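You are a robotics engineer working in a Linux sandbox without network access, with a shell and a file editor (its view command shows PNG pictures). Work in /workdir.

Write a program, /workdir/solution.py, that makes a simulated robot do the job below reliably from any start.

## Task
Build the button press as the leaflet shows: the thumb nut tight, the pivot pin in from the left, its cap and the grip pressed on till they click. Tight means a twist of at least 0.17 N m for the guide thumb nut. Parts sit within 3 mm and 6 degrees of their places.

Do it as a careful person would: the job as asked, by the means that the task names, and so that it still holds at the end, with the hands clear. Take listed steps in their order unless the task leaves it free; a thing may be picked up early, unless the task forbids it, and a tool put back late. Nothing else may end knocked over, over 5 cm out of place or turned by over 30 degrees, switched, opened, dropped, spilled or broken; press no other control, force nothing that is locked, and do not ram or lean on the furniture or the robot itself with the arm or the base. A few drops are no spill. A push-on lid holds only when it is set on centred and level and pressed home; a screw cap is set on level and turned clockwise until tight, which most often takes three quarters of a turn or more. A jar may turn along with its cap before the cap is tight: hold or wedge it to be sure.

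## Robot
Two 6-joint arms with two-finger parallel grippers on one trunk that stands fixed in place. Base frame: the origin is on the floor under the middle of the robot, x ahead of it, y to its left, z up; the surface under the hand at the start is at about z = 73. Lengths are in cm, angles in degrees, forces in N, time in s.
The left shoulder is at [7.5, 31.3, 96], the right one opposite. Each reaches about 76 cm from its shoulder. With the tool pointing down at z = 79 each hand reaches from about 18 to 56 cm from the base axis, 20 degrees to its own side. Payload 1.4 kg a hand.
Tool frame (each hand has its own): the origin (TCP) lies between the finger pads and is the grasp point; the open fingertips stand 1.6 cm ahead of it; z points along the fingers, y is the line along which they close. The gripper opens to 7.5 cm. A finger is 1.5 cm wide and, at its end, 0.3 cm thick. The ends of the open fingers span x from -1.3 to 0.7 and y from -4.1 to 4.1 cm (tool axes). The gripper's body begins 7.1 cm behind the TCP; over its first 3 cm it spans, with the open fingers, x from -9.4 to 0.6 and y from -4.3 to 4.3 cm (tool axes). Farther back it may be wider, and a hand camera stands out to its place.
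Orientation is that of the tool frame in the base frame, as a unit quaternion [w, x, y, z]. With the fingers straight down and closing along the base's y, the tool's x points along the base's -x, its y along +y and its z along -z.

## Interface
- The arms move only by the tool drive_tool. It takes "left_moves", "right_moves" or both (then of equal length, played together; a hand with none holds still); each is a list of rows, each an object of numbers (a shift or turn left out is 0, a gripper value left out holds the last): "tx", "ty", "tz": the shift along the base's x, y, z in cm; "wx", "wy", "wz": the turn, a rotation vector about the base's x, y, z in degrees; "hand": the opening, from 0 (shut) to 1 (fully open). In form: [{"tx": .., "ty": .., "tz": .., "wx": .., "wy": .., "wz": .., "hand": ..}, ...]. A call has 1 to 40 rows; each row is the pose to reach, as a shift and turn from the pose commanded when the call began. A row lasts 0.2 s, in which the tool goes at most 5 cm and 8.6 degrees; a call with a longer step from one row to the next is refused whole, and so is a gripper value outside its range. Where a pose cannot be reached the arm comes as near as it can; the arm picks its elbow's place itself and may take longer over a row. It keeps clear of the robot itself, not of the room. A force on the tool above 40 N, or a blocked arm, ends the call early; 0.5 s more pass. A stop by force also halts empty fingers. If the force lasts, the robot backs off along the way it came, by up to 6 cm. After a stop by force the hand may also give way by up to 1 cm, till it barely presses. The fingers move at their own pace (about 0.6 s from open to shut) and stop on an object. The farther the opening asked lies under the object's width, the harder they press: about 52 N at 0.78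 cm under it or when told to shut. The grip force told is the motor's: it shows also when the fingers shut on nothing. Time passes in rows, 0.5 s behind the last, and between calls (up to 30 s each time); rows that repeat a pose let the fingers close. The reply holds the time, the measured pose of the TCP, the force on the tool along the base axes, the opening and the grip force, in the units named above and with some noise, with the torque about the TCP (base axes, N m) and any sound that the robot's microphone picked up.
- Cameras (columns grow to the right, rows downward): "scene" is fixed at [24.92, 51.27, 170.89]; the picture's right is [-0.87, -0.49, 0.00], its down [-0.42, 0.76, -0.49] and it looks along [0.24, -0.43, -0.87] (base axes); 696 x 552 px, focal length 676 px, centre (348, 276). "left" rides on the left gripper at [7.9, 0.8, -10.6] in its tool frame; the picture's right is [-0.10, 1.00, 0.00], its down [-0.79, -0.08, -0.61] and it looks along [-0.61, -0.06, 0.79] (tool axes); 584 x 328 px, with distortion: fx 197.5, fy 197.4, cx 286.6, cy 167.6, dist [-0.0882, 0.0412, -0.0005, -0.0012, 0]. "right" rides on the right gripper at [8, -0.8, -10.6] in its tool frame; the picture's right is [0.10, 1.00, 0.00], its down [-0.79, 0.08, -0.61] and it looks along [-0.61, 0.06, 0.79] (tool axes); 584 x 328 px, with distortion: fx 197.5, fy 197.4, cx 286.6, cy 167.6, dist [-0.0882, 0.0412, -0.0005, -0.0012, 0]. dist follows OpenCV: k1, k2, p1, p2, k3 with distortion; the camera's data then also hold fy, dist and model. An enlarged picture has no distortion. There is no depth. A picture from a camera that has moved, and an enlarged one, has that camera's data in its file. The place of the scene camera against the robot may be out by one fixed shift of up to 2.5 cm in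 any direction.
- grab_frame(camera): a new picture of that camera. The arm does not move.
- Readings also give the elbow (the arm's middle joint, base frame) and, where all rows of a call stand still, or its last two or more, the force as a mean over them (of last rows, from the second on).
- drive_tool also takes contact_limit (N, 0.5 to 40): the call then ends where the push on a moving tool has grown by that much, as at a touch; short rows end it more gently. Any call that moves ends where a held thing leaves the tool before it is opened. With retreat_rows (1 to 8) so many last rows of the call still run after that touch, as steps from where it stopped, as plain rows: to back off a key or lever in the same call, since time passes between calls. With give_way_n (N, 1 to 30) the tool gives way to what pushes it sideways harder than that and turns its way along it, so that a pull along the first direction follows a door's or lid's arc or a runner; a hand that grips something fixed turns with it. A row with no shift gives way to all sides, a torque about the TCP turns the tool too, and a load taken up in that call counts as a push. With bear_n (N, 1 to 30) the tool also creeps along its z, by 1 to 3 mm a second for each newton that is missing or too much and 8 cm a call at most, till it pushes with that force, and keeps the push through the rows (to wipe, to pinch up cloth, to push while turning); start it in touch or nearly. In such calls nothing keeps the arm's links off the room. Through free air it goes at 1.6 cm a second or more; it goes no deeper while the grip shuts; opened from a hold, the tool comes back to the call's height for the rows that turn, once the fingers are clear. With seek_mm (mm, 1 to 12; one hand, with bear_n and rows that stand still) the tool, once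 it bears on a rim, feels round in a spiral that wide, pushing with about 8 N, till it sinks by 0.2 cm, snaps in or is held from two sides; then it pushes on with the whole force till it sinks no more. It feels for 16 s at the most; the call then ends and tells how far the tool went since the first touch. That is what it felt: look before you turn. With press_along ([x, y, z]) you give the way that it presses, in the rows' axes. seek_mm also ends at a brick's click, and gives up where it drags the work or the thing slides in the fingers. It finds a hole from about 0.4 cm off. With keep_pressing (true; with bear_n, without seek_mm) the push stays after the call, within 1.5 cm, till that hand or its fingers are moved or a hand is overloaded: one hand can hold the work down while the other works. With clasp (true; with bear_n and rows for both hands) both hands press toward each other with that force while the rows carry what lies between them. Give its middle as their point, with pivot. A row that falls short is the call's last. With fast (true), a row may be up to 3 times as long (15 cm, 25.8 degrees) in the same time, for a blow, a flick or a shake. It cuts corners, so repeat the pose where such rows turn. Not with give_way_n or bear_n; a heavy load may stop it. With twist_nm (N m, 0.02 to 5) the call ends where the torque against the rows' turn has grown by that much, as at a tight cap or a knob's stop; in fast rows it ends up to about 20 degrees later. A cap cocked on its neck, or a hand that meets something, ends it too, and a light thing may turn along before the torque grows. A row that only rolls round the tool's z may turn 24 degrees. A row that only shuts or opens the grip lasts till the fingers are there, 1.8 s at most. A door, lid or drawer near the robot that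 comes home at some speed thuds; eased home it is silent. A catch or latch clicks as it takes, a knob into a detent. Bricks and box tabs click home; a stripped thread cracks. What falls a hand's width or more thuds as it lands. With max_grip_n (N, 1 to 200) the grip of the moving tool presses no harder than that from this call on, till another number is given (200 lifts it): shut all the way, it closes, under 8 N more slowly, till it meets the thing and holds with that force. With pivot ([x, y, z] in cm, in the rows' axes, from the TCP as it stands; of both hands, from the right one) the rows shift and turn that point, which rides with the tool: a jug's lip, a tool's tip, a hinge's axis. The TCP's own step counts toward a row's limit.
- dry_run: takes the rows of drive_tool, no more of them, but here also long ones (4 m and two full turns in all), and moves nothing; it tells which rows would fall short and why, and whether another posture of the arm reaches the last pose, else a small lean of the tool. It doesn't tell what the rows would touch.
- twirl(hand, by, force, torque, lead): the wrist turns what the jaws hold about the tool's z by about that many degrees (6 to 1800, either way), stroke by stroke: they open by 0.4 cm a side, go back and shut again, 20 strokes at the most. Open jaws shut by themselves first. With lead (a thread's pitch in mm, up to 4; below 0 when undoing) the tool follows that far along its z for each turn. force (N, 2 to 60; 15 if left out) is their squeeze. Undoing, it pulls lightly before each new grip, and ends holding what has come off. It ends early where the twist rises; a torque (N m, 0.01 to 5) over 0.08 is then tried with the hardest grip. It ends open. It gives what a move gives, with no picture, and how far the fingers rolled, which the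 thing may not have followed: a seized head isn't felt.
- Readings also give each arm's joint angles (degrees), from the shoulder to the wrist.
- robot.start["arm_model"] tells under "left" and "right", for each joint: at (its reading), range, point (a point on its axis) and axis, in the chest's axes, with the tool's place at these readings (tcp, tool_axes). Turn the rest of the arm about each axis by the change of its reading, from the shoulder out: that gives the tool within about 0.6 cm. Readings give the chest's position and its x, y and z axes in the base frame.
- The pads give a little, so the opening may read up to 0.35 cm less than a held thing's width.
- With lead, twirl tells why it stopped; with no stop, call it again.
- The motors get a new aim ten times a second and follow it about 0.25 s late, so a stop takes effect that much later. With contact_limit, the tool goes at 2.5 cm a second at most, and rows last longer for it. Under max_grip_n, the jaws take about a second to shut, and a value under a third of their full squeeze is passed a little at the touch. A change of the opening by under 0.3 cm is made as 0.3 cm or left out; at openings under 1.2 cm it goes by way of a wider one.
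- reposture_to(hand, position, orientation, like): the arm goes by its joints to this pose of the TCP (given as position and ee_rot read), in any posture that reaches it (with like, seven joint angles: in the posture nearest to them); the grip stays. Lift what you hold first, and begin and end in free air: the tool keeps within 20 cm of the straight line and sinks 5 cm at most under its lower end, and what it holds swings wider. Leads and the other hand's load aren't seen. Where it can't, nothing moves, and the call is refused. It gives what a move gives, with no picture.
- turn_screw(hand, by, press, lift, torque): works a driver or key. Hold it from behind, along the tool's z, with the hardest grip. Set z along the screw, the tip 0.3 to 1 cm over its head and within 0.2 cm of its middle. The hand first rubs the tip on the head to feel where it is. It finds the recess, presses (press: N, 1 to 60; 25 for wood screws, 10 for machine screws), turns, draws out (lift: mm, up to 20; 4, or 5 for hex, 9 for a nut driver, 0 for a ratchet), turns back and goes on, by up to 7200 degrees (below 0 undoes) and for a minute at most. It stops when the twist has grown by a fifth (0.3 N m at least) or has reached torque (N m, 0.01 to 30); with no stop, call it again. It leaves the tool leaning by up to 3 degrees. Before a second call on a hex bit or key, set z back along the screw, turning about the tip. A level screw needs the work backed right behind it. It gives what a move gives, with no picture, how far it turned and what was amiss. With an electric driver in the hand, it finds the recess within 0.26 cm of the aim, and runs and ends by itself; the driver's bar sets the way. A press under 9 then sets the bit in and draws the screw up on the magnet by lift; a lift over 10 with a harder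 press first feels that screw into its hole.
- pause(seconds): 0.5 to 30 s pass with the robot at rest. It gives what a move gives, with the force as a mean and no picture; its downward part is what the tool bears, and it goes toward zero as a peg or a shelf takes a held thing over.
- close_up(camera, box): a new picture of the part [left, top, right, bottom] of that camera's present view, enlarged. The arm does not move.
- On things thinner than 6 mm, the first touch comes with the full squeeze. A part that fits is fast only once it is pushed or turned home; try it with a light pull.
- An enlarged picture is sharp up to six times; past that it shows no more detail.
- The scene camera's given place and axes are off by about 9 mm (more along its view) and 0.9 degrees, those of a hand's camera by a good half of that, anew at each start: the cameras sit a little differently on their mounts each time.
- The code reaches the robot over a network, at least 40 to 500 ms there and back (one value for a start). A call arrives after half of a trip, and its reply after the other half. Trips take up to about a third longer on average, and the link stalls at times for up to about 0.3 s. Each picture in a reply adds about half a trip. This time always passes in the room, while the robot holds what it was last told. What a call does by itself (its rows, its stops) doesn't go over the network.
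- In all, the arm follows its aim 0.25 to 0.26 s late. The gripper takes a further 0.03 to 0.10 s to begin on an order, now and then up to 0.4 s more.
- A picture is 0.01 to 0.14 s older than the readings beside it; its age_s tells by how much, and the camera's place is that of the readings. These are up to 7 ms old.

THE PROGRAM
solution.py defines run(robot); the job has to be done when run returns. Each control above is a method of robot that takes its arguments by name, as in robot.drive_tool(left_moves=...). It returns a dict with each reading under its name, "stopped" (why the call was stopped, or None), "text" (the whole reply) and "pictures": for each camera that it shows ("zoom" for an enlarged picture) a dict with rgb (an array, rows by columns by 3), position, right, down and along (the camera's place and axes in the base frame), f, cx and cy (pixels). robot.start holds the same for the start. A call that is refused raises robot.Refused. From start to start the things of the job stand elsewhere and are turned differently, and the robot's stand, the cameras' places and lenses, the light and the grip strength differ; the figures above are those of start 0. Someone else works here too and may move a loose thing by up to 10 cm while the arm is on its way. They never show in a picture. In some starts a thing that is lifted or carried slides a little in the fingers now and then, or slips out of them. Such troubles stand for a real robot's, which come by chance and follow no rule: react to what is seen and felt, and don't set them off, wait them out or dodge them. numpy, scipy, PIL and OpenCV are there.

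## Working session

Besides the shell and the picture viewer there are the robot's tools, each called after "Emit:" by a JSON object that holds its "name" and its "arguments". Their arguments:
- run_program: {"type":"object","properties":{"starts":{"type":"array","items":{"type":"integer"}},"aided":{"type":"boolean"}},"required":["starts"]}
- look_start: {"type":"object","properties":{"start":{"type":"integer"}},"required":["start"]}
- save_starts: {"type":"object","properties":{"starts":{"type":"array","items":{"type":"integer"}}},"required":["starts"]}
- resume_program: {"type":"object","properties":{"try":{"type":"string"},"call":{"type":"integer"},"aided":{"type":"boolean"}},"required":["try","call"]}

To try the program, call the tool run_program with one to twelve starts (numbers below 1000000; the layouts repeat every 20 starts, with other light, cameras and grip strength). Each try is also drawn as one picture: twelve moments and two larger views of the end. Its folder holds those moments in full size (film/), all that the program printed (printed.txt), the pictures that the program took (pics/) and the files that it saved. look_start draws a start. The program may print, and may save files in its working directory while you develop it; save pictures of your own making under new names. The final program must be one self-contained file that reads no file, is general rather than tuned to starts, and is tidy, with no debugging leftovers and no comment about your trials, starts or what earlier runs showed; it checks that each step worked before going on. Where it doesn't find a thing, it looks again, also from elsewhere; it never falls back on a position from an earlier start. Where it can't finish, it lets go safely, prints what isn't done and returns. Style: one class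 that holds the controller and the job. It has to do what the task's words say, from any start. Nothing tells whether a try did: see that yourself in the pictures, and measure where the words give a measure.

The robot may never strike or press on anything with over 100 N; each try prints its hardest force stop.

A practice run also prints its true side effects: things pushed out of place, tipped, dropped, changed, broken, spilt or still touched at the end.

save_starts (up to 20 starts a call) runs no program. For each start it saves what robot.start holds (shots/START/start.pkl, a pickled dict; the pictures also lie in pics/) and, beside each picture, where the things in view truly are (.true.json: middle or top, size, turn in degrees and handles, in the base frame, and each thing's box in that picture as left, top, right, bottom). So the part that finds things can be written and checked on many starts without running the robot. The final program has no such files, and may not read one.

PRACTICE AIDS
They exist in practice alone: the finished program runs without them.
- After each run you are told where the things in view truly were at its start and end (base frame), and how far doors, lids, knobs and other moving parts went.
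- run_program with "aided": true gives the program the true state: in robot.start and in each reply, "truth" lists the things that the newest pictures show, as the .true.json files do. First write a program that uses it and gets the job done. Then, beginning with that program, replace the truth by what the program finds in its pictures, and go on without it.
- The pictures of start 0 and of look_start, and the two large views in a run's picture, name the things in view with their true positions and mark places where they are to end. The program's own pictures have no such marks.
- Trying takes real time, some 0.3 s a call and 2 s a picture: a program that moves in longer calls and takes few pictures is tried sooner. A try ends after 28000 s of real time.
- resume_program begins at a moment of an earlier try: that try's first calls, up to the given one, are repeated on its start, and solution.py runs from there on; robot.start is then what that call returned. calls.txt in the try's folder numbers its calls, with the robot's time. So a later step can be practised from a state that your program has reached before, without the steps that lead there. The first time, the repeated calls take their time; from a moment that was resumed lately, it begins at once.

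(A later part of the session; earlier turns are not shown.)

```bash
cd /workdir; ls; ls runs; wc -l src/*.py dev/*.py; grep -E 'TRIAL|tilt|!' runs/016_start12/log.txt | head -80
```

```text
build.py
dev
pics
runs
shots
solution.py
src
start0
001_start0
003_start1
004_start0
005_start0
005_start10
005_start16
006_start0
007_start0
008_start8
009_start8
010_start11
010_start12
010_start15
010_start18
010_start4
010_start9
011_start4
012_start1
012_start8
013_start12
013_start15
013_start4
014_start12
014_start8
015_start12
015_start15
016_start12
   239 src/a_space.py
   267 src/b_vision.py
   129 src/c_things.py
   462 src/d_core.py
   151 src/e_parts.py
    32 dev/ba.py
    44 dev/ba2.py
    77 dev/base.py
    48 dev/geom.py
    60 dev/kin.py
    24 dev/lay.py
    16 dev/mont.py
    14 dev/plot.py
    12 dev/show.py
  1248 dev/sol.py
    82 dev/spy.py
    15 dev/t1.py
    22 dev/t2.py
    23 dev/t3.py
    15 dev/t4.py
    32 dev/t5.py
   141 dev/vis.py
  3153 total
   ! #49 drive_tool None ['the right tool went since the first touch: [0.06, 0.08, -0.09]']
[#50 t=119 real=104 cpu=8] TRIAL seek False 20 [-0.11  0.04  2.96] [0.44 1.57 2.88] [ 0.87  1.49  3.01  9.39 -7.53 -1.4 ]
[#57 t=133 real=130 cpu=8] TRIAL wobble False 11 [0.47 1.42 3.02] [0.49 1.3  3.05] [ 0.49  1.45  3.02  2.33 -0.1   1.21]
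  tilt [-0.16  1.45  3.1   2.06 11.03  3.93] [-0.02  1.4   3.12  2.03 10.82  3.71]
[#66 t=144 real=150 cpu=9] TRIAL tilt False 8 [-0.16  1.51  3.12] [-0.14  1.34  2.87] [-0.18  1.6   3.01  2.74 -0.88  0.28]
   ! #72 drive_tool None ['the right tool went since the first touch: [-0.01, -0.07, 0.01]']
[#73 t=165 real=188 cpu=9] TRIAL seek False 19 [-0.52  0.89  3.02] [-0.85  0.92  3.08] [-0.54  0.8   3.02  0.35  1.16 -0.1 ]
[#80 t=177 real=211 cpu=10] TRIAL wobble False 10 [-0.22 -0.39  2.86] [-0.12 -0.34  2.71] [-0.11 -0.04  2.78 -0.68  0.18 -0.49]
  tilt [-0.35 -0.4   2.97 -0.98 11.89  2.01] [-0.14 -0.44  3.   -0.89 11.74  1.6 ]
[#89 t=188 real=229 cpu=10] TRIAL tilt False 8 [-0.23 -0.44  2.97] [-0.06 -0.18  2.79] [-0.03 -0.16  2.81 -0.05 -1.52 -1.36]
   ! #95 drive_tool None ['the right tool went since the first touch: [-0.15, -0.08, -0.03]']
[#96 t=209 real=263 cpu=11] TRIAL seek False 19 [-0.2  -0.47  2.86] [-0.27 -0.33  2.88] [-0.26 -0.27  2.83  3.65  0.13  1.55]
[#103 t=221 real=284 cpu=11] TRIAL wobble True 10 [-0.21 -0.25  2.82] [0.26 0.74 2.22] [ 0.37  0.85  2.27  1.14  0.76 -0.88]
  tilt [-0.22  0.34  2.47  0.31 12.99  1.41] [-0.06  0.49  2.44  0.86 12.75  0.64]
[#112 t=232 real=299 cpu=11] TRIAL tilt True 8 [-0.2   0.31  2.43] [0.67 0.78 2.18] [ 0.64  0.9   2.09  1.91 -1.44 -2.76]
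   ! #118 drive_tool None ['the right tool went since the first touch: [0.02, -0.05, -0.06]']
[#119 t=254 real=330 cpu=12] TRIAL seek True 20 [-0.07 -2.97  1.03] [ 0.09 -2.62  1.06] [ 0.24 -2.63  0.98 -0.29 -1.5  -2.73]
[#126 t=270 real=348 cpu=12] TRIAL wobble True 12 [-1.09 -2.93  0.65] [-1.3  -2.83  0.75] [-1.02 -2.91  0.64 -7.48  2.18 -0.06]
  tilt [-1.79 -2.86  1.03 -6.61 14.44  2.  ] [-0.96 -3.09  1.01 -6.99 13.12  0.39]
[#135 t=282 real=363 cpu=13] TRIAL tilt True 8 [-1.73 -3.01  0.96] [-0.86 -3.07  0.87] [-0.66 -3.21  0.73 -6.9  -0.16 -1.53]
   ! #141 drive_tool None ['the right tool went since the first touch: [-0.3, 0.09, -0.19]']
[#142 t=308 real=389 cpu=13] TRIAL seek True 21 [-1.43 -2.77  0.68] [-1.47 -2.31  0.59] [-1.49 -2.24  0.6   2.96 -0.31  1.06]
[#149 t=323 real=407 cpu=13] TRIAL wobble True 12 [-0.67 -3.01  0.97] [-0.77 -3.21  0.85] [-0.73 -3.24  0.78 -6.89  2.55 -1.17]
  tilt [-1.32 -3.01  1.03 -6.7  14.57  0.38] [-0.74 -3.16  1.01 -6.85 13.55 -0.5 ]
[#158 t=336 real=419 cpu=14] TRIAL tilt True 8 [-1.17 -3.13  0.95] [-0.8  -3.06  0.91] [-0.7  -3.24  0.77 -6.89  0.51 -1.92]
   ! #164 drive_tool stopped in row 3 (right hand): it sank and bears again, or is held from two sides; the commanded pose is now the measured one ['the right tool went since the first touch: [-0.5, -0.29, -1.91]', 'stopped in row 3 (right hand): it sank and bears again, or is held from two sides; the commanded pose is now the measured one']
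[#165 t=354 real=439 cpu=14] TRIAL seek True 14 [-1.9  -4.16  0.33] [-1.83 -3.47 -6.32] [-1.83 -3.61 -6.49 -7.4   2.93  0.39]
[#172 t=373 real=461 cpu=15] TRIAL wobble True 12 [0.68 1.06 3.91] [-1.22 -0.31  1.85] [-1.29 -0.27  1.76 -1.66  2.76  0.57]
  tilt [-0.56  0.18  2.74 -0.14 12.42 -0.38] [ 1.4  -0.34  2.63 -0.79  9.68 -2.4 ]
[#181 t=385 real=473 cpu=15] TRIAL tilt True 8 [-0.16  1.73  5.12] [ 1.7  -0.36  2.46] [ 1.95 -0.63  2.19 -1.23 -3.95 -2.7 ]
```

```bash
cd /workdir; cat src/a_space.py src/b_vision.py
```

```text
"""Builds the button press of the leaflet with two arms. Lengths in cm, angles in degrees, forces in N."""
from collections import namedtuple

import cv2
import numpy as np
from scipy.spatial import ConvexHull
from scipy.spatial.transform import Rotation

# ---------------------------------------------------------------- poses

X, Y, Z = np.eye(3)


def unit(v):
    v = np.asarray(v, float)
    return v / np.maximum(np.linalg.norm(v, axis=-1, keepdims=True), 1e-12)


def turn(axis, degrees):
    """Rotation matrices about the axis of that number."""
    a = np.radians(np.asarray(degrees, float))
    i, j = (axis + 1) % 3, (axis + 2) % 3
    R = np.zeros(a.shape + (3, 3))
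    R[..., axis, axis] = 1
    R[..., i, i] = R[..., j, j] = np.cos(a)
    R[..., j, i] = np.sin(a)
    R[..., i, j] = -np.sin(a)
    return R


def pose(R=np.eye(3), p=(0, 0, 0)):
    R, p = np.asarray(R, float), np.asarray(p, float)
    T = np.zeros(np.broadcast_shapes(R.shape[:-2], p.shape[:-1]) + (4, 4))
    T[..., :3, :3], T[..., :3, 3], T[..., 3, 3] = R, p, 1
    return T


def shift(*p):
    return pose(p=p[0] if len(p) == 1 else p)


def inverse(T):
    R = np.swapaxes(T[..., :3, :3], -1, -2)
    return pose(R, -(R @ T[..., :3, 3:])[..., 0])


def apply(T, points):
    """Points carried by a pose; many poses give one set of points each."""
    points = np.asarray(points, float)
    return points @ np.swapaxes(T[..., :3, :3], -1, -2) + (T[..., :3, 3] if points.ndim == 1 else T[..., None, :3, 3])


def rotvec(R):
    return Rotation.from_matrix(R).as_rotvec(degrees=True)


def rotation(v):
    return Rotation.from_rotvec(v, degrees=True).as_matrix()


def nudge(T, d):
    """The pose moved by a shift and a turn in its own axes."""
    return T @ pose(rotation(d[..., 3:]), d[..., :3])


def between(A, B):
    """The nudge that takes A to B."""
    D = inverse(A) @ B
    return np.concatenate([D[..., :3, 3], rotvec(D[..., :3, :3])], -1)


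def blend(A, B, count):
    """Poses on the straight way from A to B, without A."""
    return nudge(A, np.arange(1, count + 1)[:, None] / count * between(A, B))


def along(z, at=(0, 0, 0)):
    """A pose whose z axis is the given one."""
    z = unit(z)
    x = unit(np.cross(Y if abs(z[1]) < .9 else -Z, z))
    return pose(np.array([x, np.cross(z, x), z]).T, at)


def heading(v):
    return np.degrees(np.arctan2(v[..., 1], v[..., 0]))


def angle(a, b):
    return np.degrees(np.arccos(np.clip((unit(a) * unit(b)).sum(-1), -1, 1)))


def wrap(degrees):
    return (degrees + 180) % 360 - 180


# ---------------------------------------------------------------- the arms

SIDE = {'left': 1, 'right': -1}
OTHER = {'left': 'right', 'right': 'left'}
LOWEST = np.array([-148., -88, 2, -88, -88, -118])
HIGHEST = np.array([148., 118, 175, 88, 88, 118])
STIFFNESS = np.array([80., 80, 80, 10, 10, 10])
UPPER_ARM, FOREARM, ELBOW_BEND, WRIST_LINK = 26.4, 25.224, 13.761, 7.4
WRIST_TO_TOOL = np.array([4.4, 0, 16.63])
FINGERS_DOWN = np.diag([-1., 1, -1])
FULL_GAP = 7.5


def arm_base(hand):
    return np.array([6, 30 * SIDE[hand], 96.])


def chain(hand, q):
    """Tool pose, shoulder, elbow, end of the forearm and wrist for joint angles."""
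    a = np.radians(q)
    out = np.stack([np.cos(a[..., 0]), np.sin(a[..., 0]), 0 * a[..., 0]], -1)

    def link(pitch):
        return np.sin(pitch)[..., None] * out + np.cos(pitch)[..., None] * Z

    pitch = a[..., 1:4].sum(-1)
    shoulder = arm_base(hand) + 2 * out
    elbow = shoulder + UPPER_ARM * link(a[..., 1])
    cuff = elbow + FOREARM * link(a[..., 1] + a[..., 2] - np.radians(ELBOW_BEND))
    wrist = cuff + WRIST_LINK * link(pitch)
    R = turn(2, q[..., 0]) @ turn(1, np.degrees(pitch) - 180) @ turn(0, q[..., 4]) @ turn(2, q[..., 5]) @ FINGERS_DOWN
    return pose(R, wrist + R @ WRIST_TO_TOOL), shoulder, elbow, cuff, wrist


def forward(hand, q):
    return chain(hand, np.asarray(q, float))[0]


def joints_for(hand, T):
    """Joint angles for tool poses, and the degrees left to the nearest limit (below 0: out of reach)."""
    R = T[..., :3, :3]
    wrist = T[..., :3, 3] - R @ WRIST_TO_TOOL - arm_base(hand)
    swing = heading(wrist)
    M = turn(2, -swing) @ R @ FINGERS_DOWN
    pitch = np.arctan2(M[..., 0, 2], M[..., 2, 2])
    out = np.hypot(wrist[..., 0], wrist[..., 1]) - 2 + WRIST_LINK * np.sin(pitch)
    up = wrist[..., 2] + WRIST_LINK * np.cos(pitch)
    cos = (out ** 2 + up ** 2 - UPPER_ARM ** 2 - FOREARM ** 2) / (2 * UPPER_ARM * FOREARM)
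    bend = np.arccos(np.clip(cos, -1, 1))
    lift = np.degrees(np.arctan2(out, up) - np.arctan2(FOREARM * np.sin(bend), UPPER_ARM + FOREARM * np.cos(bend)))
    elbow = np.degrees(bend) + ELBOW_BEND
    q = np.stack([swing, lift, elbow, np.degrees(pitch) + 180 - lift - elbow,
                  -np.degrees(np.arcsin(np.clip(M[..., 1, 2], -1, 1))),
                  np.degrees(np.arctan2(M[..., 1, 0], M[..., 1, 1]))], -1)
    spare = np.minimum(q - LOWEST, HIGHEST - q).min(-1)
    return q, np.minimum(spare, np.where(cos > 1, -10 - 100 * (cos - 1), (np.degrees(bend) - 18) / 2))


def jacobian(hand, q, point):
    """Motion of a point of the tool (cm, then degrees) for one degree of each joint."""
    T, shoulder, elbow, cuff, wrist = chain(hand, q)
    R = turn(2, q[0])
    axes = np.array([Z, R[:, 1], R[:, 1], R[:, 1], R @ turn(1, q[1:4].sum() - 180)[:, 0], -T[:3, 2]])
    arms = apply(T, point) - np.array([arm_base(hand), shoulder, elbow, cuff, wrist, wrist])
    return np.r_[np.radians(np.cross(axes, arms)).T, axes.T]


def give(hand, q, point, force, torque=(0, 0, 0)):
    """Degrees by which the joints' aims must lead so that a point of the tool pushes with that force."""
    J = jacobian(hand, q, point)
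    return np.degrees((np.degrees(J[:3]).T @ force / 100 + J[3:].T @ torque) / STIFFNESS)


def tool_axes(yaw, tilt, roll=0):
    """Fingers down, tilted forward toward the heading yaw, and rolled about themselves."""
    return turn(2, yaw) @ turn(1, -np.asarray(tilt, float)) @ turn(2, roll) @ FINGERS_DOWN


FINGER = np.array([  # z, lowest x, thickness
    (1.6, -.6, .35), (1.1, -1.05, .42), (.5, -1.6, .52), (-.4, -2.45, .68), (-1.4, -3.4, .85),
    (-2.6, -4.65, 1.45), (-3.9, -6, 2.1), (-5.2, -7.35, 2.7), (-6.5, -8.7, 3.3)])
FINGER_EDGE = .65


def hand_balls(hand, gap):
    """Balls that cover a hand: middle in tool axes, radius, and the spare room that counts as ample."""
    rows = [(x, side * (gap / 2 + y), z, .05 + .06 * (1.6 - z), .1 + .15 * (1.6 - z))
            for z, low, thick in FINGER for x in np.linspace(low, FINGER_EDGE, 2 + int(-low / 1.6))
            for y in (0, thick) for side in (-1, 1)]
    rows += [(x, y, z, .5, 1.2) for x in np.linspace(-9.4, .6, 5) for y in np.linspace(-4.3, 4.3, 5) for z in (-7.1, -10.1)]
    rows += [(-4.4, 0, z, 4, 1.5) for z in (-12, -15, -18)]
    rows += [(x, .09 * x * SIDE[hand], -12.4, 1, 1) for x in np.linspace(0, 7, 6)]
    return np.array(rows + [(8.7, .8 * SIDE[hand], -11.7, 2.1, 1)])


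def arm_balls(hand, q):
    """Middles of the balls that cover the arm's links; each has the radius LINK_RADIUS."""
    _, shoulder, elbow, cuff, wrist = chain(hand, q)
    outward = turn(2, q[..., 0]) @ turn(1, q[..., 1:4].sum(-1) - 180)[..., :1]
    return np.stack([elbow + (cuff - elbow) * f for f in np.linspace(0, 1, 6)]
                    + [(shoulder + elbow) / 2, wrist, wrist + 4.5 * outward[..., 0]], -2)


LINK_RADIUS = 4.8

# ---------------------------------------------------------------- obstacles

Box = namedtuple('Box', 'pose half round')


def box_of(x, y, z, rounding=0.):
    low, high = np.array([x, y, z], float).T
    return Box(shift((low + high) / 2), (high - low) / 2, rounding)


def post(radius, z, x=0., y=0.):
    return box_of((x - radius, x + radius), (y - radius, y + radius), z, radius)


def bar(a, b, radius):
    return Box(along(b - a, (a + b) / 2), np.array([radius, radius, np.linalg.norm(b - a) / 2 + radius]), radius)


def boxes_at(T, boxes):
    return [b._replace(pose=T @ b.pose) for b in boxes]


def distance(points, boxes, far=9.):
    """Signed distance of points to the nearest box, up to far."""
    flat = points.reshape(-1, 3).astype(np.float32)
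    best = np.full(len(flat), far, np.float32)
    columns = np.ascontiguousarray(flat.T)
    for b in boxes:
        middle, reach = b.pose[:3, 3], np.abs(b.pose[:3, :3]) @ b.half + far
        near = np.flatnonzero((np.abs(columns - np.float32(middle)[:, None]) < reach[:, None]).all(0))
        if len(near):
            local = np.float32(b.pose[:3, :3].T) @ (columns[:, near] - np.float32(middle)[:, None])
            x, y, z = np.abs(local) - np.float32(b.half - [b.round, b.round, 0])[:, None]
            side = np.hypot(np.maximum(x, 0), np.maximum(y, 0)) + np.minimum(np.maximum(x, y), 0) - np.float32(b.round)
            d = np.hypot(np.maximum(side, 0), np.maximum(z, 0)) + np.minimum(np.maximum(side, z), 0)
            best[near] = np.minimum(best[near], d)
    return best.reshape(points.shape[:-1])


# ---------------------------------------------------------------- shapes, as the cameras see them
# A shape holds points on its edges (with their direction), cones (whose outline depends on the view)
# and convex solids (which hide what lies behind them).

FACES = 14
NOTHING = dict(edges=np.zeros((0, 6)), cones=np.zeros((0, 9)), solids=np.zeros((0, FACES + 2, 4)))


def join(*shapes):
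    return {k: np.concatenate([NOTHING[k]] + [s[k] for s in shapes if k in s]) for k in NOTHING}


def moved(T, shape):
    edges, cones, solids = join(shape).values()
    R = T[:3, :3].T
    normals = solids[..., :3] @ R
    return dict(edges=np.c_[apply(T, edges[:, :3]), edges[:, 3:] @ R],
                cones=np.c_[apply(T, cones[:, :3]), cones[:, 3:6] @ R, cones[:, 6:]],
                solids=np.concatenate([normals, solids[..., 3:] + (normals @ T[:3, 3])[..., None]], -1))


def wire(points, step=.25):
    points, edges = np.array(points, float), []
        n = max(1, round(np.linalg.norm(b - a) / step))
        edges.append(np.c_[a + (np.arange(n)[:, None] + .5) / n * (b - a), np.tile(unit(b - a), (n, 1))])
    return dict(edges=np.vstack(edges))


def ring(radius, at, axis=Z, step=.12):
    a = np.linspace(0, 2 * np.pi, max(16, round(2 * np.pi * radius / step)), endpoint=False)
    edges = np.c_[radius * np.cos(a), radius * np.sin(a), 0 * a, -np.sin(a), np.cos(a), 0 * a]
    return moved(along(axis, at), dict(edges=edges))


def solid(planes):
    planes = np.array(planes, float)
    planes /= np.linalg.norm(planes[:, :3], axis=1)[:, None]
    return dict(solids=planes[np.arange(FACES + 2) % len(planes)][None])


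def hull(points):
    return solid(np.unique(ConvexHull(points).equations.round(4), axis=0) * [1, 1, 1, -1])


def block(x, y, z):
    return solid([(-1, 0, 0, -x[0]), (1, 0, 0, x[1]), (0, -1, 0, -y[0]), (0, 1, 0, y[1]), (0, 0, -1, -z[0]), (0, 0, 1, z[1])])


def loop(x, y, z):
    return [(x[0], y[0], z), (x[1], y[0], z), (x[1], y[1], z), (x[0], y[1], z), (x[0], y[0], z)]


def brick(x, y, z, step=.25):
    low, high = loop(x, y, z[0]), loop(x, y, z[1])
    return join(block(x, y, z), wire(low, step), wire(high, step), *[wire(pair, step) for pair in zip(low[:4], high)])


def rod(a, b, radius):
    a, b = np.array(a, float), np.array(b, float)
    return dict(cones=np.r_[a, unit(b - a), radius, radius, np.linalg.norm(b - a)][None])


def lathe(profile, at=(0, 0, 0), axis=Z):
    """A turned shape from (radius, height) pairs."""
    shapes = [ring(r, (0, 0, z)) for r, z in profile]
    inset = np.cos(np.pi / FACES)
    for (r0, z0), (r1, z1) in zip(profile, profile[1:]):
        if z1 > z0:
            slope = (r1 - r0) / (z1 - z0)
            sides = [(np.cos(a), np.sin(a), -slope * inset, (r0 - slope * z0) * inset)
                     for a in np.arange(FACES) * 2 * np.pi / FACES]
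            shapes += [dict(cones=np.array([[0, 0, z0, 0, 0, 1, r0, r1, z1 - z0]])),
                       solid(sides + [(0, 0, -1, -z0), (0, 0, 1, z1)])]
    return moved(along(axis, at), join(*shapes))


def shadow_of(boxes):
    """Boxes as a shape that only hides."""
    return join(*[moved(b.pose, block(*np.c_[-b.half, b.half])) for b in boxes])


def hidden(points, eye, solids, grow=-.015):
    """Which points have a solid between them and the eye."""
    if not len(solids) or not len(points):
        return np.zeros(len(points), bool)
    normals, points = np.float32(solids[..., :3].reshape(-1, 3).T), np.float32(points)
    room = np.float32(solids[..., 3].ravel() + grow) - points @ normals
    rate = (np.float32(eye) - points) @ normals
    t = (room / np.where(np.abs(rate) < 1e-9, np.float32(1e-9), rate)).reshape(len(points), len(solids), -1)
    entering = rate.reshape(t.shape) <= -1e-9
    return (np.where(entering, t, 0).max(2) < np.where(entering, 1, t).min(2)).any(1)


def contour(shape, eye):
    """Edge points of a shape, with the outlines of its cones as the eye sees them."""
    edges = [shape['edges']]
    for cone in shape['cones']:
        foot, axis, (r0, r1, height) = cone[:3], cone[3:6], cone[6:]
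        rise = (eye - foot) @ axis
        side = eye - foot - axis * rise
        cos = (r0 + (r1 - r0) / height * rise) / max(np.linalg.norm(side), 1e-9)
        if abs(cos) < 1:
            f = np.linspace(0, 1, 2 * max(1, round(height / (.1 if height < 3 else .25))) + 1)[1::2, None]
            side = unit(side)
            across = np.sqrt(1 - cos ** 2) * np.cross(axis, side)
            for out in (side * cos + across, side * cos - across):
                line = axis * height + out * (r1 - r0)
                edges.append(np.c_[foot + out * r0 + f * line, np.tile(unit(line), (len(f), 1))])
    return np.vstack(edges)


# ---------------------------------------------------------------- matching shapes to pictures
# A view is a dict: the picture, its gradients, the lens and the camera's pose.

Match = namedtuple('Match', 'pose score count information')


def make_view(picture, camera):
    rgb = np.asarray(picture['rgb'])
    image = cv2.GaussianBlur(np.log(rgb.astype(np.float32) + 25), (0, 0), 1.)
    gx, gy = cv2.Sobel(image, -1, 1, 0, scale=1 / 8), cv2.Sobel(image, -1, 0, 1, scale=1 / 8)
    total = np.ones((1, 3), np.float32)
    tensor = cv2.merge([cv2.transform(product, total) for product in (gx * gx, gx * gy, gy * gy)])
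    grain = np.sqrt(np.percentile(tensor[::3, ::3, 0] + tensor[::3, ::3, 2], 40))
    return dict(rgb=rgb, tensor=tensor, grain=max(.002, 1.5 * float(grain)), camera=camera, f=picture['f'],
                centre=np.array([picture['cx'], picture['cy']]) - .5, size=np.array(rgb.shape[1::-1]))


def project(view, points):
    seen = apply(inverse(view['camera']), points)
    return view['centre'] + view['f'] * seen[..., :2] / np.maximum(seen[..., 2:], .5)


def on_level(view, pixels, z):
    """Where the rays through pixels meet the height z."""
    pixels = np.asarray(pixels, float)
    rays = np.concatenate([(pixels - view['centre']) / view['f'], np.ones(pixels.shape[:-1] + (1,))], -1)
    rays, eye = rays @ view['camera'][:3, :3].T, view['camera'][:3, 3]
    return eye + rays * (z - eye[2]) / np.minimum(rays[..., 2:], -1e-3)


def in_view(view, points, border=3):
    uv = project(view, points)
    ahead = (points - view['camera'][:3, 3]) @ view['camera'][:3, 2] > 2
    return ahead & ((uv > border) & (uv < view['size'] - 1 - border)).all(-1)


def outline(shape, T, view, cover=NOTHING, border=3):
    """The edge points of a shape at T that the view shows."""
    eye = apply(inverse(T), view['camera'][:3, 3])
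    edges = contour(shape, eye)
    edges = edges[in_view(view, apply(T, edges[:, :3]), border)]
    edges = edges[np.abs((unit(eye - edges[:, :3]) * edges[:, 3:]).sum(1)) < .97]
    edges = edges[~hidden(edges[:, :3], eye, shape['solids'])]
    return edges[~hidden(apply(T, edges[:, :3]), view['camera'][:3, 3], cover['solids'], .03)]


def pixels_of(view, T, edges):
    """Pixels of edge points and the normals there."""
    uv = project(view, apply(T, edges[:, :3]))
    tangent = unit(project(view, apply(T, edges[:, :3] + .01 * edges[:, 3:])) - uv)
    return uv, np.c_[-tangent[:, 1], tangent[:, 0]]


def contrast(tensor, nx, ny):
    across = tensor[..., 0] * nx * nx + 2 * tensor[..., 1] * nx * ny + tensor[..., 2] * ny * ny
    return np.sqrt(np.maximum(3 * across - 2 * (tensor[..., 0] + tensor[..., 2]), 0))


def strength(view, value):
    value = np.maximum(value - .7 * view['grain'], 0)
    return value / (value + 2.5 * view['grain'])


def crossings(view, uv, normals, reach):
    """Offsets and strengths of the picture's edges along each normal."""
    steps = np.arange(-reach - 1, reach + 2.)
    grid = np.float32(uv[:, None] + normals[:, None] * steps[:, None])
    tangent = np.float32(normals[:, None, ::-1] * [1, -1])
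    tensor = sum(cv2.remap(view['tensor'], grid + k * tangent, None, cv2.INTER_LINEAR) for k in (-2, 0, 2)) / 3
    value = contrast(tensor, normals[:, :1], normals[:, 1:])
    before, here, after = value[:, :-2], value[:, 1:-1], value[:, 2:]
    peak = (here >= before) & (here > after)
    fine = .5 * (before - after) / np.minimum(before - 2 * here + after, -1e-9)
    return steps[1:-1] + np.where(peak, fine, 0), np.where(peak, strength(view, here), 0)


def fit(shape, T, views, trust, prior=None, cover=NOTHING, widths=(4, 2, 1)):
    """Draws a shape's edges onto those of the views; trust is the prior's information in the shape's axes."""
    prior = T if prior is None else prior
    for width in widths:
        sets = []
        for view in views:
            edges = outline(shape, T, view, cover)
            if len(edges):
                uv, normals = pixels_of(view, T, edges)
                sets.append((view, edges[:, :3], uv, normals, *crossings(view, uv, normals, int(2.5 * width + 2))))
        if not sets:
            return Match(T, 0., 0, np.zeros((6, 6)))
        for _ in range(4):
            information, pull, scores = np.zeros((6, 6)), -trust @ between(prior, T), []
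            for view, points, uv, normals, offsets, strengths in sets:
                M = inverse(view['camera']) @ T
                seen = apply(M, points)
                errors = offsets - ((project(view, apply(T, points)) - uv) * normals).sum(1)[:, None]
                likeness = strengths * np.exp(-.5 * (errors / width) ** 2)
                best = np.arange(len(points)), likeness.argmax(1)
                J = (np.c_[normals, -(normals * seen[:, :2]).sum(1) / seen[:, 2]] * view['f'] / seen[:, 2:]) @ M[:3, :3]
                J = np.c_[J, np.radians(np.cross(points, J))]
                weight = .3 * likeness[best] / width ** 2
                information += J.T @ (J * weight[:, None])
                pull += J.T @ (weight * errors[best])
                scores.append(likeness[best])
            T = nudge(T, np.linalg.solve(information + trust, pull))
    scores = np.concatenate(scores)
    return Match(T, float(scores.mean()), len(scores), information)


def trust_of(*spread):
    return np.diag(1 / np.array(spread, float) ** 2)


def edge_maps(view, cell):
    """Edge strength in eight directions, pooled over cells of that many pixels."""
    if ('maps', cell) not in view:
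        maps = [strength(view, contrast(view['tensor'], np.float32(np.cos(a)), np.float32(np.sin(a))))
                for a in np.arange(8) * np.pi / 8]
        view['maps', cell] = [cv2.dilate(m, np.ones((cell + 1, cell + 1), np.uint8))[::cell, ::cell] for m in maps]
    return view['maps', cell]


def sweep(shape, T, view, reach, cover, cell):
    """Scores of the shape's outline when it is slid over the picture by up to reach pixels."""
    edges = outline(shape, T, view, cover, -(reach // 2))
    edges, n = edges[::len(edges) // 200 + 1], reach // cell
    total = np.zeros((2 * n + 1, 2 * n + 1), np.float32)
    if len(edges) < 10:
        return total
    uv, normals = pixels_of(view, T, edges)
    maps = edge_maps(view, cell)
    rows, columns = maps[0].shape
    for (x, y), k in zip(np.round(uv / cell).astype(int), np.round(heading(normals) / 22.5).astype(int) % 8):
        x0, x1, y0, y1 = max(x - n, 0), min(x + n + 1, columns), max(y - n, 0), min(y + n + 1, rows)
        if x1 > x0 and y1 > y0:
            total[y0 - y + n:y1 - y + n, x0 - x + n:x1 - x + n] += maps[k][y0:y1, x0:x1]
    return total / len(edges)


def search(shape, poses, view, reach, trust, middle, level=False, cover=NOTHING, cell=2, tries=4):
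    """The best fit from several poses, each slid by up to reach cm across the view (with level: over the table)."""
    seeds = []
    for T in poses:
        centre = apply(T, middle)
        depth = max(apply(inverse(view['camera']), centre)[2], 3.)
        scores = sweep(shape, T, view, int(min(reach * view['f'] / depth, 300)) + cell, cover, cell)
        peaks = np.argwhere((scores == cv2.dilate(scores, np.ones((5, 5)))) & (scores > .75 * scores.max()))
        for y, x in peaks[np.argsort(-scores[tuple(peaks.T)])[:tries]]:
            slide = (np.array([x, y]) - len(scores) // 2) * cell
            step = (on_level(view, project(view, centre) + slide, centre[2]) - centre if level
                    else view['camera'][:3, :2] @ slide * depth / view['f'])
            seeds.append((scores[y, x], shift(step) @ T))
    seeds.sort(key=lambda seed: -seed[0])
    fits = [fit(shape, T, [view], trust, None, cover, (1.5 * cell, 2, 1)) for _, T in seeds[:tries]]
    return max(fits, key=lambda match: match.score, default=Match(poses[0], 0., 0, np.zeros((6, 6))))
```

```bash
cd /workdir; cat src/c_things.py src/e_parts.py
```

```text
# ---------------------------------------------------------------- the press and its parts
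# Frame axes: origin on the table under the ram, x to the right and y to the back of the press.

TABLE = 73.
WOOD = (-9, 12.5), (-6, 14.5), (.38, 3.5)
PLATE = (-4.5, 10), (-3.5, 13), (3.5, 5.7)
ARM = (-1.95, 1.95), (-2.1, 7.37), (14.5, 17.5)
CHEEK = (.89, 1.95), (3.62, 7.37), (17.5, 24.2)
STOP = (-.89, .89), (4.35, 7.37), (17.5, 21.73)
COLUMN = (-1.95, 1.95), (7.25, 12.5), (5.7, 17.5)
PIVOT = np.array([0, 5.5, 22.87])
STUD = np.array([6.64, 0, 7.85])
DOWEL = np.array([8.83, 0, 6.68])
FRAME_MIDDLE = np.array([1.75, 4.25, 0])


def frame_shape():
    (_, side), (nose, _), (under, top) = ARM
    (slot, _), (front, back), (_, crown) = CHEEK
    deck, (near, far) = PLATE[2][1], COLUMN[1]
    shapes = [brick(*PLATE), block(*np.array(WOOD) + [.06, -.06]), block(*ARM), block(*STOP),
              wire([(-side, front, top), (-side, nose, top), (side, nose, top), (side, front, top)]),
              wire([(-side, near - .5, under), (-side, nose, under), (side, nose, under), (side, near - .5, under)]),
              wire(loop(*STOP[:2], STOP[2][1])), ring(1.04, (0, 0, top)), ring(.64, (0, 0, deck)),
              hull([(x, y, z) for x in (.1 - side, side - .1) for y, z in
                    [(near + .1, deck), (far - .1, deck), (far - .5, 13.5), (9.8, top - .7), (near + .1, top)]])]
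    shapes += [lathe([(r, deck), (r, at[2])], (at[0], 0, 0)) for r, at in ((.27, STUD), (.3, DOWEL))]
    for s in (-1, 1):
        x = sorted((s * slot, s * side))
        shapes += [block(x, *CHEEK[1:]), wire(loop(x, CHEEK[1], crown)),
                   wire([(s * side, nose, under), (s * side, nose, top)]),
                   wire([(x[0], front, crown), (x[0], front, top), (x[1], front, top), (x[1], front, crown)]),
                   wire([(s * side, back, top), (s * side, back, crown)]),
                   wire([(s * slot, back, STOP[2][1]), (s * slot, back, crown)]),
                   ring(.44, PIVOT + s * side * X, X), ring(.44, PIVOT + s * slot * X, X),
                   rod((s * (side - .5), near + .5, deck + .5), (s * (side - .5), near + .5, 12), .5)]
    x, y, z = np.array(WOOD) + [.3, -.3]
    for level in z:
        corners = loop(x, y, level)
        shapes += [rod(a, b, .3) for a, b in zip(corners, corners[1:])]
    return join(*shapes)


FRAME_SHAPE = frame_shape()
FRAME_BOXES = [box_of(*WOOD), box_of(*PLATE), box_of(*ARM), box_of(*COLUMN), box_of(ARM[0], *CHEEK[1:]),
               post(.3, (5.7, STUD[2]), STUD[0]), post(.3, (5.7, DOWEL[2]), DOWEL[0])]

# A part's origin is its leading end: it goes to its seat along its own -z, the last depth cm inside something.
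# width is what the fingers close on, and the fingertips stay above hold (in the part's z).
Part = namedtuple('Part', 'shape boxes height width hold seat depth spins')


def turned_part(profile, rings, posts, width, hold, seat, depth):
    shape = join(lathe(profile), *[ring(r, (0, 0, z)) for r, z in rings])
    return Part(shape, [post(r, z) for r, *z in posts], profile[-1][1], width, (0, 0, hold), seat, depth, None)


PARTS = {
    'die': turned_part([(.6, 0), (.6, 1.1), (1.2, 1.1), (1.2, 2.47), (1.05, 2.7)], [(.85, 2.71)],
                       [(.6, 0, 1.1), (1.2, 1.1, 2.7)], 2.4, 1.35, shift(0, 0, 4.6), 1.1),
    'guide': Part(join(brick((-3.8, 3.1), (-2.2, 2.2), (0, .54), .15), brick((-3.8, -3.09), (-2.2, 2.2), (.54, 2.16), .15),
                       ring(.38, (0, 0, .54)), ring(.38, (2.2, 0, .54))),
                  [box_of((-3.8, 3.1), (-2.2, 2.2), (0, .54)), box_of((-3.8, -3.09), (-2.2, 2.2), (0, 2.16))],
                  2.16, 4.4, (-3.35, 0, .3), shift(STUD[0], 0, 5.7), 2.15, (0, 180)),
    'nut': turned_part([(.64, 0), (.64, .75), (1.265, .75), (1.265, 1.8), (1.17, 1.9)], [(.43, 1.91)],
                       [(.64, 0, .75), (1.265, .75, 1.9)], 2.53, .65, shift(STUD[0], 0, 6.24), 1.61),
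    'bush': turned_part([(.9, 0), (.99, .1), (.99, 2.88), (1.4, 2.88), (1.4, 3.51), (1.325, 3.6)], [(.85, 3.61)],
                        [(1, 0, 2.88), (1.4, 2.88, 3.6)], 2.8, 2.2, shift(0, 0, 14.62), 2.88),
    'spring': turned_part([(1.09, .1), (1.09, 2.4)], [(.84, 2.41)], [(1.1, 0, 2.4)], 2.2, .6, shift(0, 0, 18.22), 0.),
    'ram': turned_part([(.54, 0), (.695, .2), (.695, 9), (1.3, 9), (1.3, 9.88), (1.2, 10)], [],
                       [(.7, 0, 9), (1.3, 9, 10)], 2.6, 8.5, shift(0, 0, 11.62), 9.),
    'lever': Part(join(brick((-.8, .8), (-7.76, 1.8), (0, 2), .2), ring(.46, (.8, 0, 1), X), ring(.46, (-.8, 0, 1), X),
                       lathe([(.49, 7.76), (.49, 16.83), (.36, 17)], (0, 0, 1), -Y)),
                  [box_of((-.8, .8), (-7.76, 1.8), (0, 2)), box_of((-.5, .5), (-17, -7.76), (.5, 1.5))],
                  2., 1.6, (0, -5.2, .45), shift(0, PIVOT[1], 21.8), 2.4, (90, -90)),
    'pin': turned_part([(.32, 0), (.4, .1), (.4, 5), (1.01, 5), (1.01, 6.29), (.9, 6.4)], [],
                       [(.4, 0, 5), (1.01, 5, 6.4)], 2.02, 5.15, along(-X, PIVOT + 3.05 * X), 5.),
    'cap': turned_part([(1.01, 0), (1.01, 1), (1, 1.45), (.8, 1.7)], [], [(1.01, 0, 1.7)],
                       2.02, .3, along(X, PIVOT + 1.95 * X), 1.1),
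    'grip': turned_part([(1.09, 0), (1.09, 4.03), (1.5, 4.86), (1.65, 5.54), (1.39, 6.61), (.58, 7.2)], [(.63, -.01)],
                        [(1.09, 0, 4.2), (1.6, 4.2, 7.2)], 2.18, 1.9, along(-Y, PIVOT - 13 * Y), 4.)}

TILT = dict(die=-30, guide=-25, nut=0, pin=20, cap=20, grip=60)  # liked between the tool's z and the part's -z
LIFT = dict(die=2., pin=3.3)  # out of the die block
RELEASE = dict(bush=.9, nut=1.6)  # height over the seat at which the fingers open
SQUEEZE = dict(spring=10)

BLOCK_SIZE = (-8.5, 8.5), (-3, 3), (0, 3.2)


def finger_shape(gap):
    """The fingers and their rail as solids, in tool axes."""
    tip, knee, root = FINGER[[0, 4, -1]]
    return join(*[hull([(x, side * (gap / 2 + y), z) for z, low, thick in ends for x in (low, FINGER_EDGE) for y in (0, thick)])
                  for side in (-1, 1) for ends in ((tip, knee), (knee, root))], block((-9.4, .6), (-4.3, 4.3), (-10, -7)))


def finger_edges(gap):
    """The fingers' outline as their own camera sees it."""
    lines = [([(.65, .308, 1.4), (.65, .761, -1.114), (.65, 2.082, -4.25)], .15), ([(.65, .06, 1.6), (.65, .26, 1.6)], .03),
             ([(-.548, 0, 1.4), (-1.829, .011, 0), (-4.49, .192, -3)], .15)]
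    return join(*[wire((np.array(line) + gap / 2 * Y) * [1, side, 1], step) for side in (-1, 1) for line, step in lines])


def grasp_poses(name, tilts, spins):
    """Tool poses in a part's axes: tilted from its -z toward the heading spin."""
    part, lean = PARTS[name], np.sin(np.radians(tilts))
    R = tool_axes(spins, tilts)
    tip = (np.array(part.hold) + .62 * np.abs(lean)[..., None] * Z
           + .7 * lean[..., None] * turn(2, spins)[..., 0])
    return pose(R, tip - 1.6 * R[..., 2])


def swung(T, middle, degrees):
    """The pose turned about the upright through a point of it."""
    centre = apply(T, middle)
    return shift(centre) @ pose(turn(2, degrees)) @ shift(-centre) @ T


def level_trust(T, cm, degrees):
    """Trust in the pose of a thing that rests on something level."""
    R = np.kron(np.eye(2), T[:3, :3])
    return R.T @ trust_of(cm, cm, .12, .3, .3, degrees) @ R


class Trouble(Exception):
    """A step did not work."""


    # ------------------------------------------------------------ planning grasps

    def grasp_costs(self, hand, name, T, tilts, seating, without=()):
        """For each tilt: the least cost of taking the part at T (or leaving it there), and the grasp that has it."""
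        part = PARTS[name]
        spins = np.arange(-180, 180, 10.) if part.spins is None else np.array(part.spins, float)
        grasps = grasp_poses(name, *np.meshgrid(tilts, spins, indexing='ij'))
        if seating:
            rises = [T @ shift(0, 0, RELEASE.get(name, 0.)), T @ shift(0, 0, part.depth + .5)]
        else:
            rises = [T, shift(0, 0, LIFT.get(name, 1.5)) @ T]
        tools = np.array([rises[0] @ grasps, rises[1] @ grasps, rises[0] @ grasps @ shift(0, 0, -2 if seating else -4)])
        q, spare = self.reach(hand, tools)
        spare = spare.min(0)
        cost = np.where(spare > 3, 2 * np.clip(1 - spare / 16, 0, 1) ** 2 + np.abs(q[0, ..., 4]) / 300, np.inf)
        if not seating:
            cost[np.abs(tools[0, ..., 2, 1]) > .1] = np.inf
        boxes = self.obstacles(hand, [name, 'arm', *without])
        for stage, gap in enumerate(part.width + np.array([1, 0, 1] if seating else [2, 0, 2])):
            left = np.isfinite(cost)
            if left.any():
                share = self.room(hand, q[stage][left], gap, boxes)[0]
                cost[left] += np.where(share > 0, 1.5 * (1 - np.minimum(share, 1)) ** 2, np.inf)
        best = np.arange(len(tilts)), cost.argmin(1)
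        return cost[best], grasps[best]

    def plan(self, name, goal, seating=True, hands=SIDE):
        """The best way to carry a part to a goal in one grasp: cost, hand and the grasps at both ends."""
        tilts, plans = np.arange(-135, 136, 5.), []
        for hand in hands:
            take, first = self.grasp_costs(hand, name, self.place_of(name), tilts, False)
            leave, last = self.grasp_costs(hand, name, goal, tilts, seating)
            if PARTS[name].spins is not None:
                leave[np.abs(first - last).max((1, 2)) > 1e-6] = np.inf
            cost = take + leave + np.abs(tilts - TILT.get(name, 25)) / 60
            plans.append((cost.min(), hand, first[cost.argmin()], last[cost.argmin()]))
        return min(plans, key=lambda plan: plan[0])

    # ------------------------------------------------------------ taking a part

    def see_loose(self, name, view, reach):
        """Corrects a loose part's place from a view."""
        part, T = PARTS[name], self.loose[name]
        middle = np.mean([box.pose[:3, 3] for box in part.boxes], 0)
        upright = part.spins is None and abs(T[2, 2]) > .9
        guesses = [T] if upright or reach < 1 else [swung(T, middle, a) for a in (0, -8, 8)]
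        match = search(part.shape, guesses, view, reach, level_trust(T, 1, .01 if upright else 8), middle, True,
                       self.cover(view, [name]))
        if match.score > .35 and match.count > 25:
            self.loose[name] = match.pose
        return match.score > .35 and match.count > 25

    def see_held(self, hand, view, spread=(.25, 3)):
        """Corrects the pose of the held part from a view of its hand's camera."""
        name, part = self.held[hand][0], PARTS[self.held[hand][0]]
        P = self.in_hand(hand)
        grip = apply(P, np.array(part.hold) + .7 * Z)
        closing = P[:3, :3].T @ Y
        centred = shift(0, -grip[1], 0) @ P
        to_grip = np.eye(6)
        to_grip[:3, 3:] = np.radians(np.cross(np.eye(3), np.array(part.hold) + .7 * Z)).T
        R = np.kron(np.eye(2), P[:3, :3]) @ to_grip
        trust = R.T @ trust_of(spread[0], .08, spread[0], 1, spread[1], 1) @ R
        trust[5, 5] += 1e4 * (part.spins is None)
        T = view['camera'] @ inverse(self.mount(hand)) @ centred
        match = search(part.shape, [T], view, 2 * spread[0], trust, part.hold, cover=self.cover(view, [name]))
        if match.score > .3 and match.count > 25:
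            self.held[hand] = name, inverse(view['camera']) @ match.pose
        return match.score > .3 and match.count > 25

    def clear_of(self, hand, q):
        """Parks the other arm if it is near that posture of this one."""
        if self.room(hand, q, FULL_GAP, self.arm_boxes(OTHER[hand]))[1] < 5:
            self.park(OTHER[hand])

    def take(self, hand, name, grasp):
        """Takes a loose part; returns False if it is not where it was thought to be."""
        part = PARTS[name]
        gap = part.width + 2
        expected = self.loose[name]
        q = self.reach(hand, expected @ grasp @ shift(0, 0, -4))[0]
        self.clear_of(hand, q)
        self.travel(hand, q, gap)
        for back, reach in ((1.8, 2.), (0, .6)):
            view = self.look(hand, apply(self.loose[name], part.hold), 3 + part.height / 4 + 3 * (part.spins is not None))
            if not self.see_loose(name, view, reach) and back:
                return False
            T = self.loose[name] @ grasp
            if self.reach(hand, T)[1] < 0:
                return False
            self.slide(hand, T @ shift(0, 0, -back), 1.)
            self.settle(hand, T @ shift(0, 0, -back), (0, 0, 1), within=.25 if back else .12, tries=3)
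        T = self.loose[name]
        self.set_gap(hand, 0, max_grip_n=SQUEEZE.get(name, 200))
        if not -.45 < self.gap[hand] - part.width < .25:
            self.set_gap(hand, gap)
            return False
        self.held[hand] = name, inverse(self.camera(hand)) @ self.loose.pop(name)
        self.slide(hand, shift(0, 0, LIFT.get(name, 1.5) + .5) @ self.tool(hand), .6, free=False)
        self.check_load(hand)
        self.see_held(hand, self.look_at_held(hand))
        return True

    def look_at_held(self, hand):
        part = PARTS[self.held[hand][0]]
        ends = apply(self.place_of(self.held[hand][0]), [(0, 0, 0), np.array(part.hold) + Z])
        return self.look(hand, ends.mean(0), 1.6 + np.linalg.norm(ends[1] - ends[0]) / 2)

    # ------------------------------------------------------------ bringing a part to its seat

    def over_seat(self, hand, seat, height):
        """The tool pose that has the held part that high over a seat (given in the frame's axes)."""
        return self.frame() @ seat @ shift(0, 0, height) @ inverse(self.in_hand(hand))

    def off_seat(self, hand, seat):
        """The held part's shift and turn from a seat, in the seat's axes."""
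        return between(self.frame() @ seat, self.place_of(self.held[hand][0]))

    def align(self, hand, seat, height, within, looks=3):
        """Brings the held part over a seat by sight."""
        for _ in range(looks):
            self.see_frame(self.look(hand, apply(self.frame() @ seat, (0, 0, height)), 7))
            self.see_held(hand, self.look_at_held(hand), (.15, 2))
            off = self.off_seat(hand, seat) - [0, 0, height, 0, 0, 0]
            if np.hypot(*off[:2]) < within and abs(off[2]) < .2 and np.abs(off[3:5]).max() < 1.5:
                return
            T = self.over_seat(hand, seat, height)
            if np.linalg.norm(off[:3]) > .4:
                self.slide(hand, T, .5)
            self.settle(hand, T, self.in_hand(hand)[:3, 3], (self.frame() @ seat)[:3, 2], within * .8)

    def bear(self, hand, seat, height, newtons, rows=4, wobble=0.):
        """Moves the held part along its seat's axis to a height, pushing with a force; returns the height reached."""
        start, axes = self.off_seat(hand, seat)[2], (self.frame() @ seat)[:3, :3]
        f = np.arange(1, rows + 1) / rows
        tools = np.array([self.over_seat(hand, seat, start + (height - start) * min(1, 1.5 * share)) for share in f])
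        phase = 2 * np.pi * np.arange(rows) / 7
        sway = wobble * np.minimum(f * 1.3, (1 - f) * 5)
        forces = np.c_[sway * np.cos(phase), sway * np.sin(phase), -newtons * np.minimum(1, np.arange(1, rows + 1) / 4)] @ axes.T
        self.push(hand, tools, self.in_hand(hand)[:3, 3], forces)
        return self.off_seat(hand, seat)[2]

    def let_go(self, hand):
        """Takes the load off the arm and opens the fingers."""
        name = self.held[hand][0]
        self.follow(hand, self.joints(hand)[None], free=False)
        T = self.place_of(name)
        self.set_gap(hand, PARTS[name].width + 1.2)
        del self.held[hand]
        return T
```

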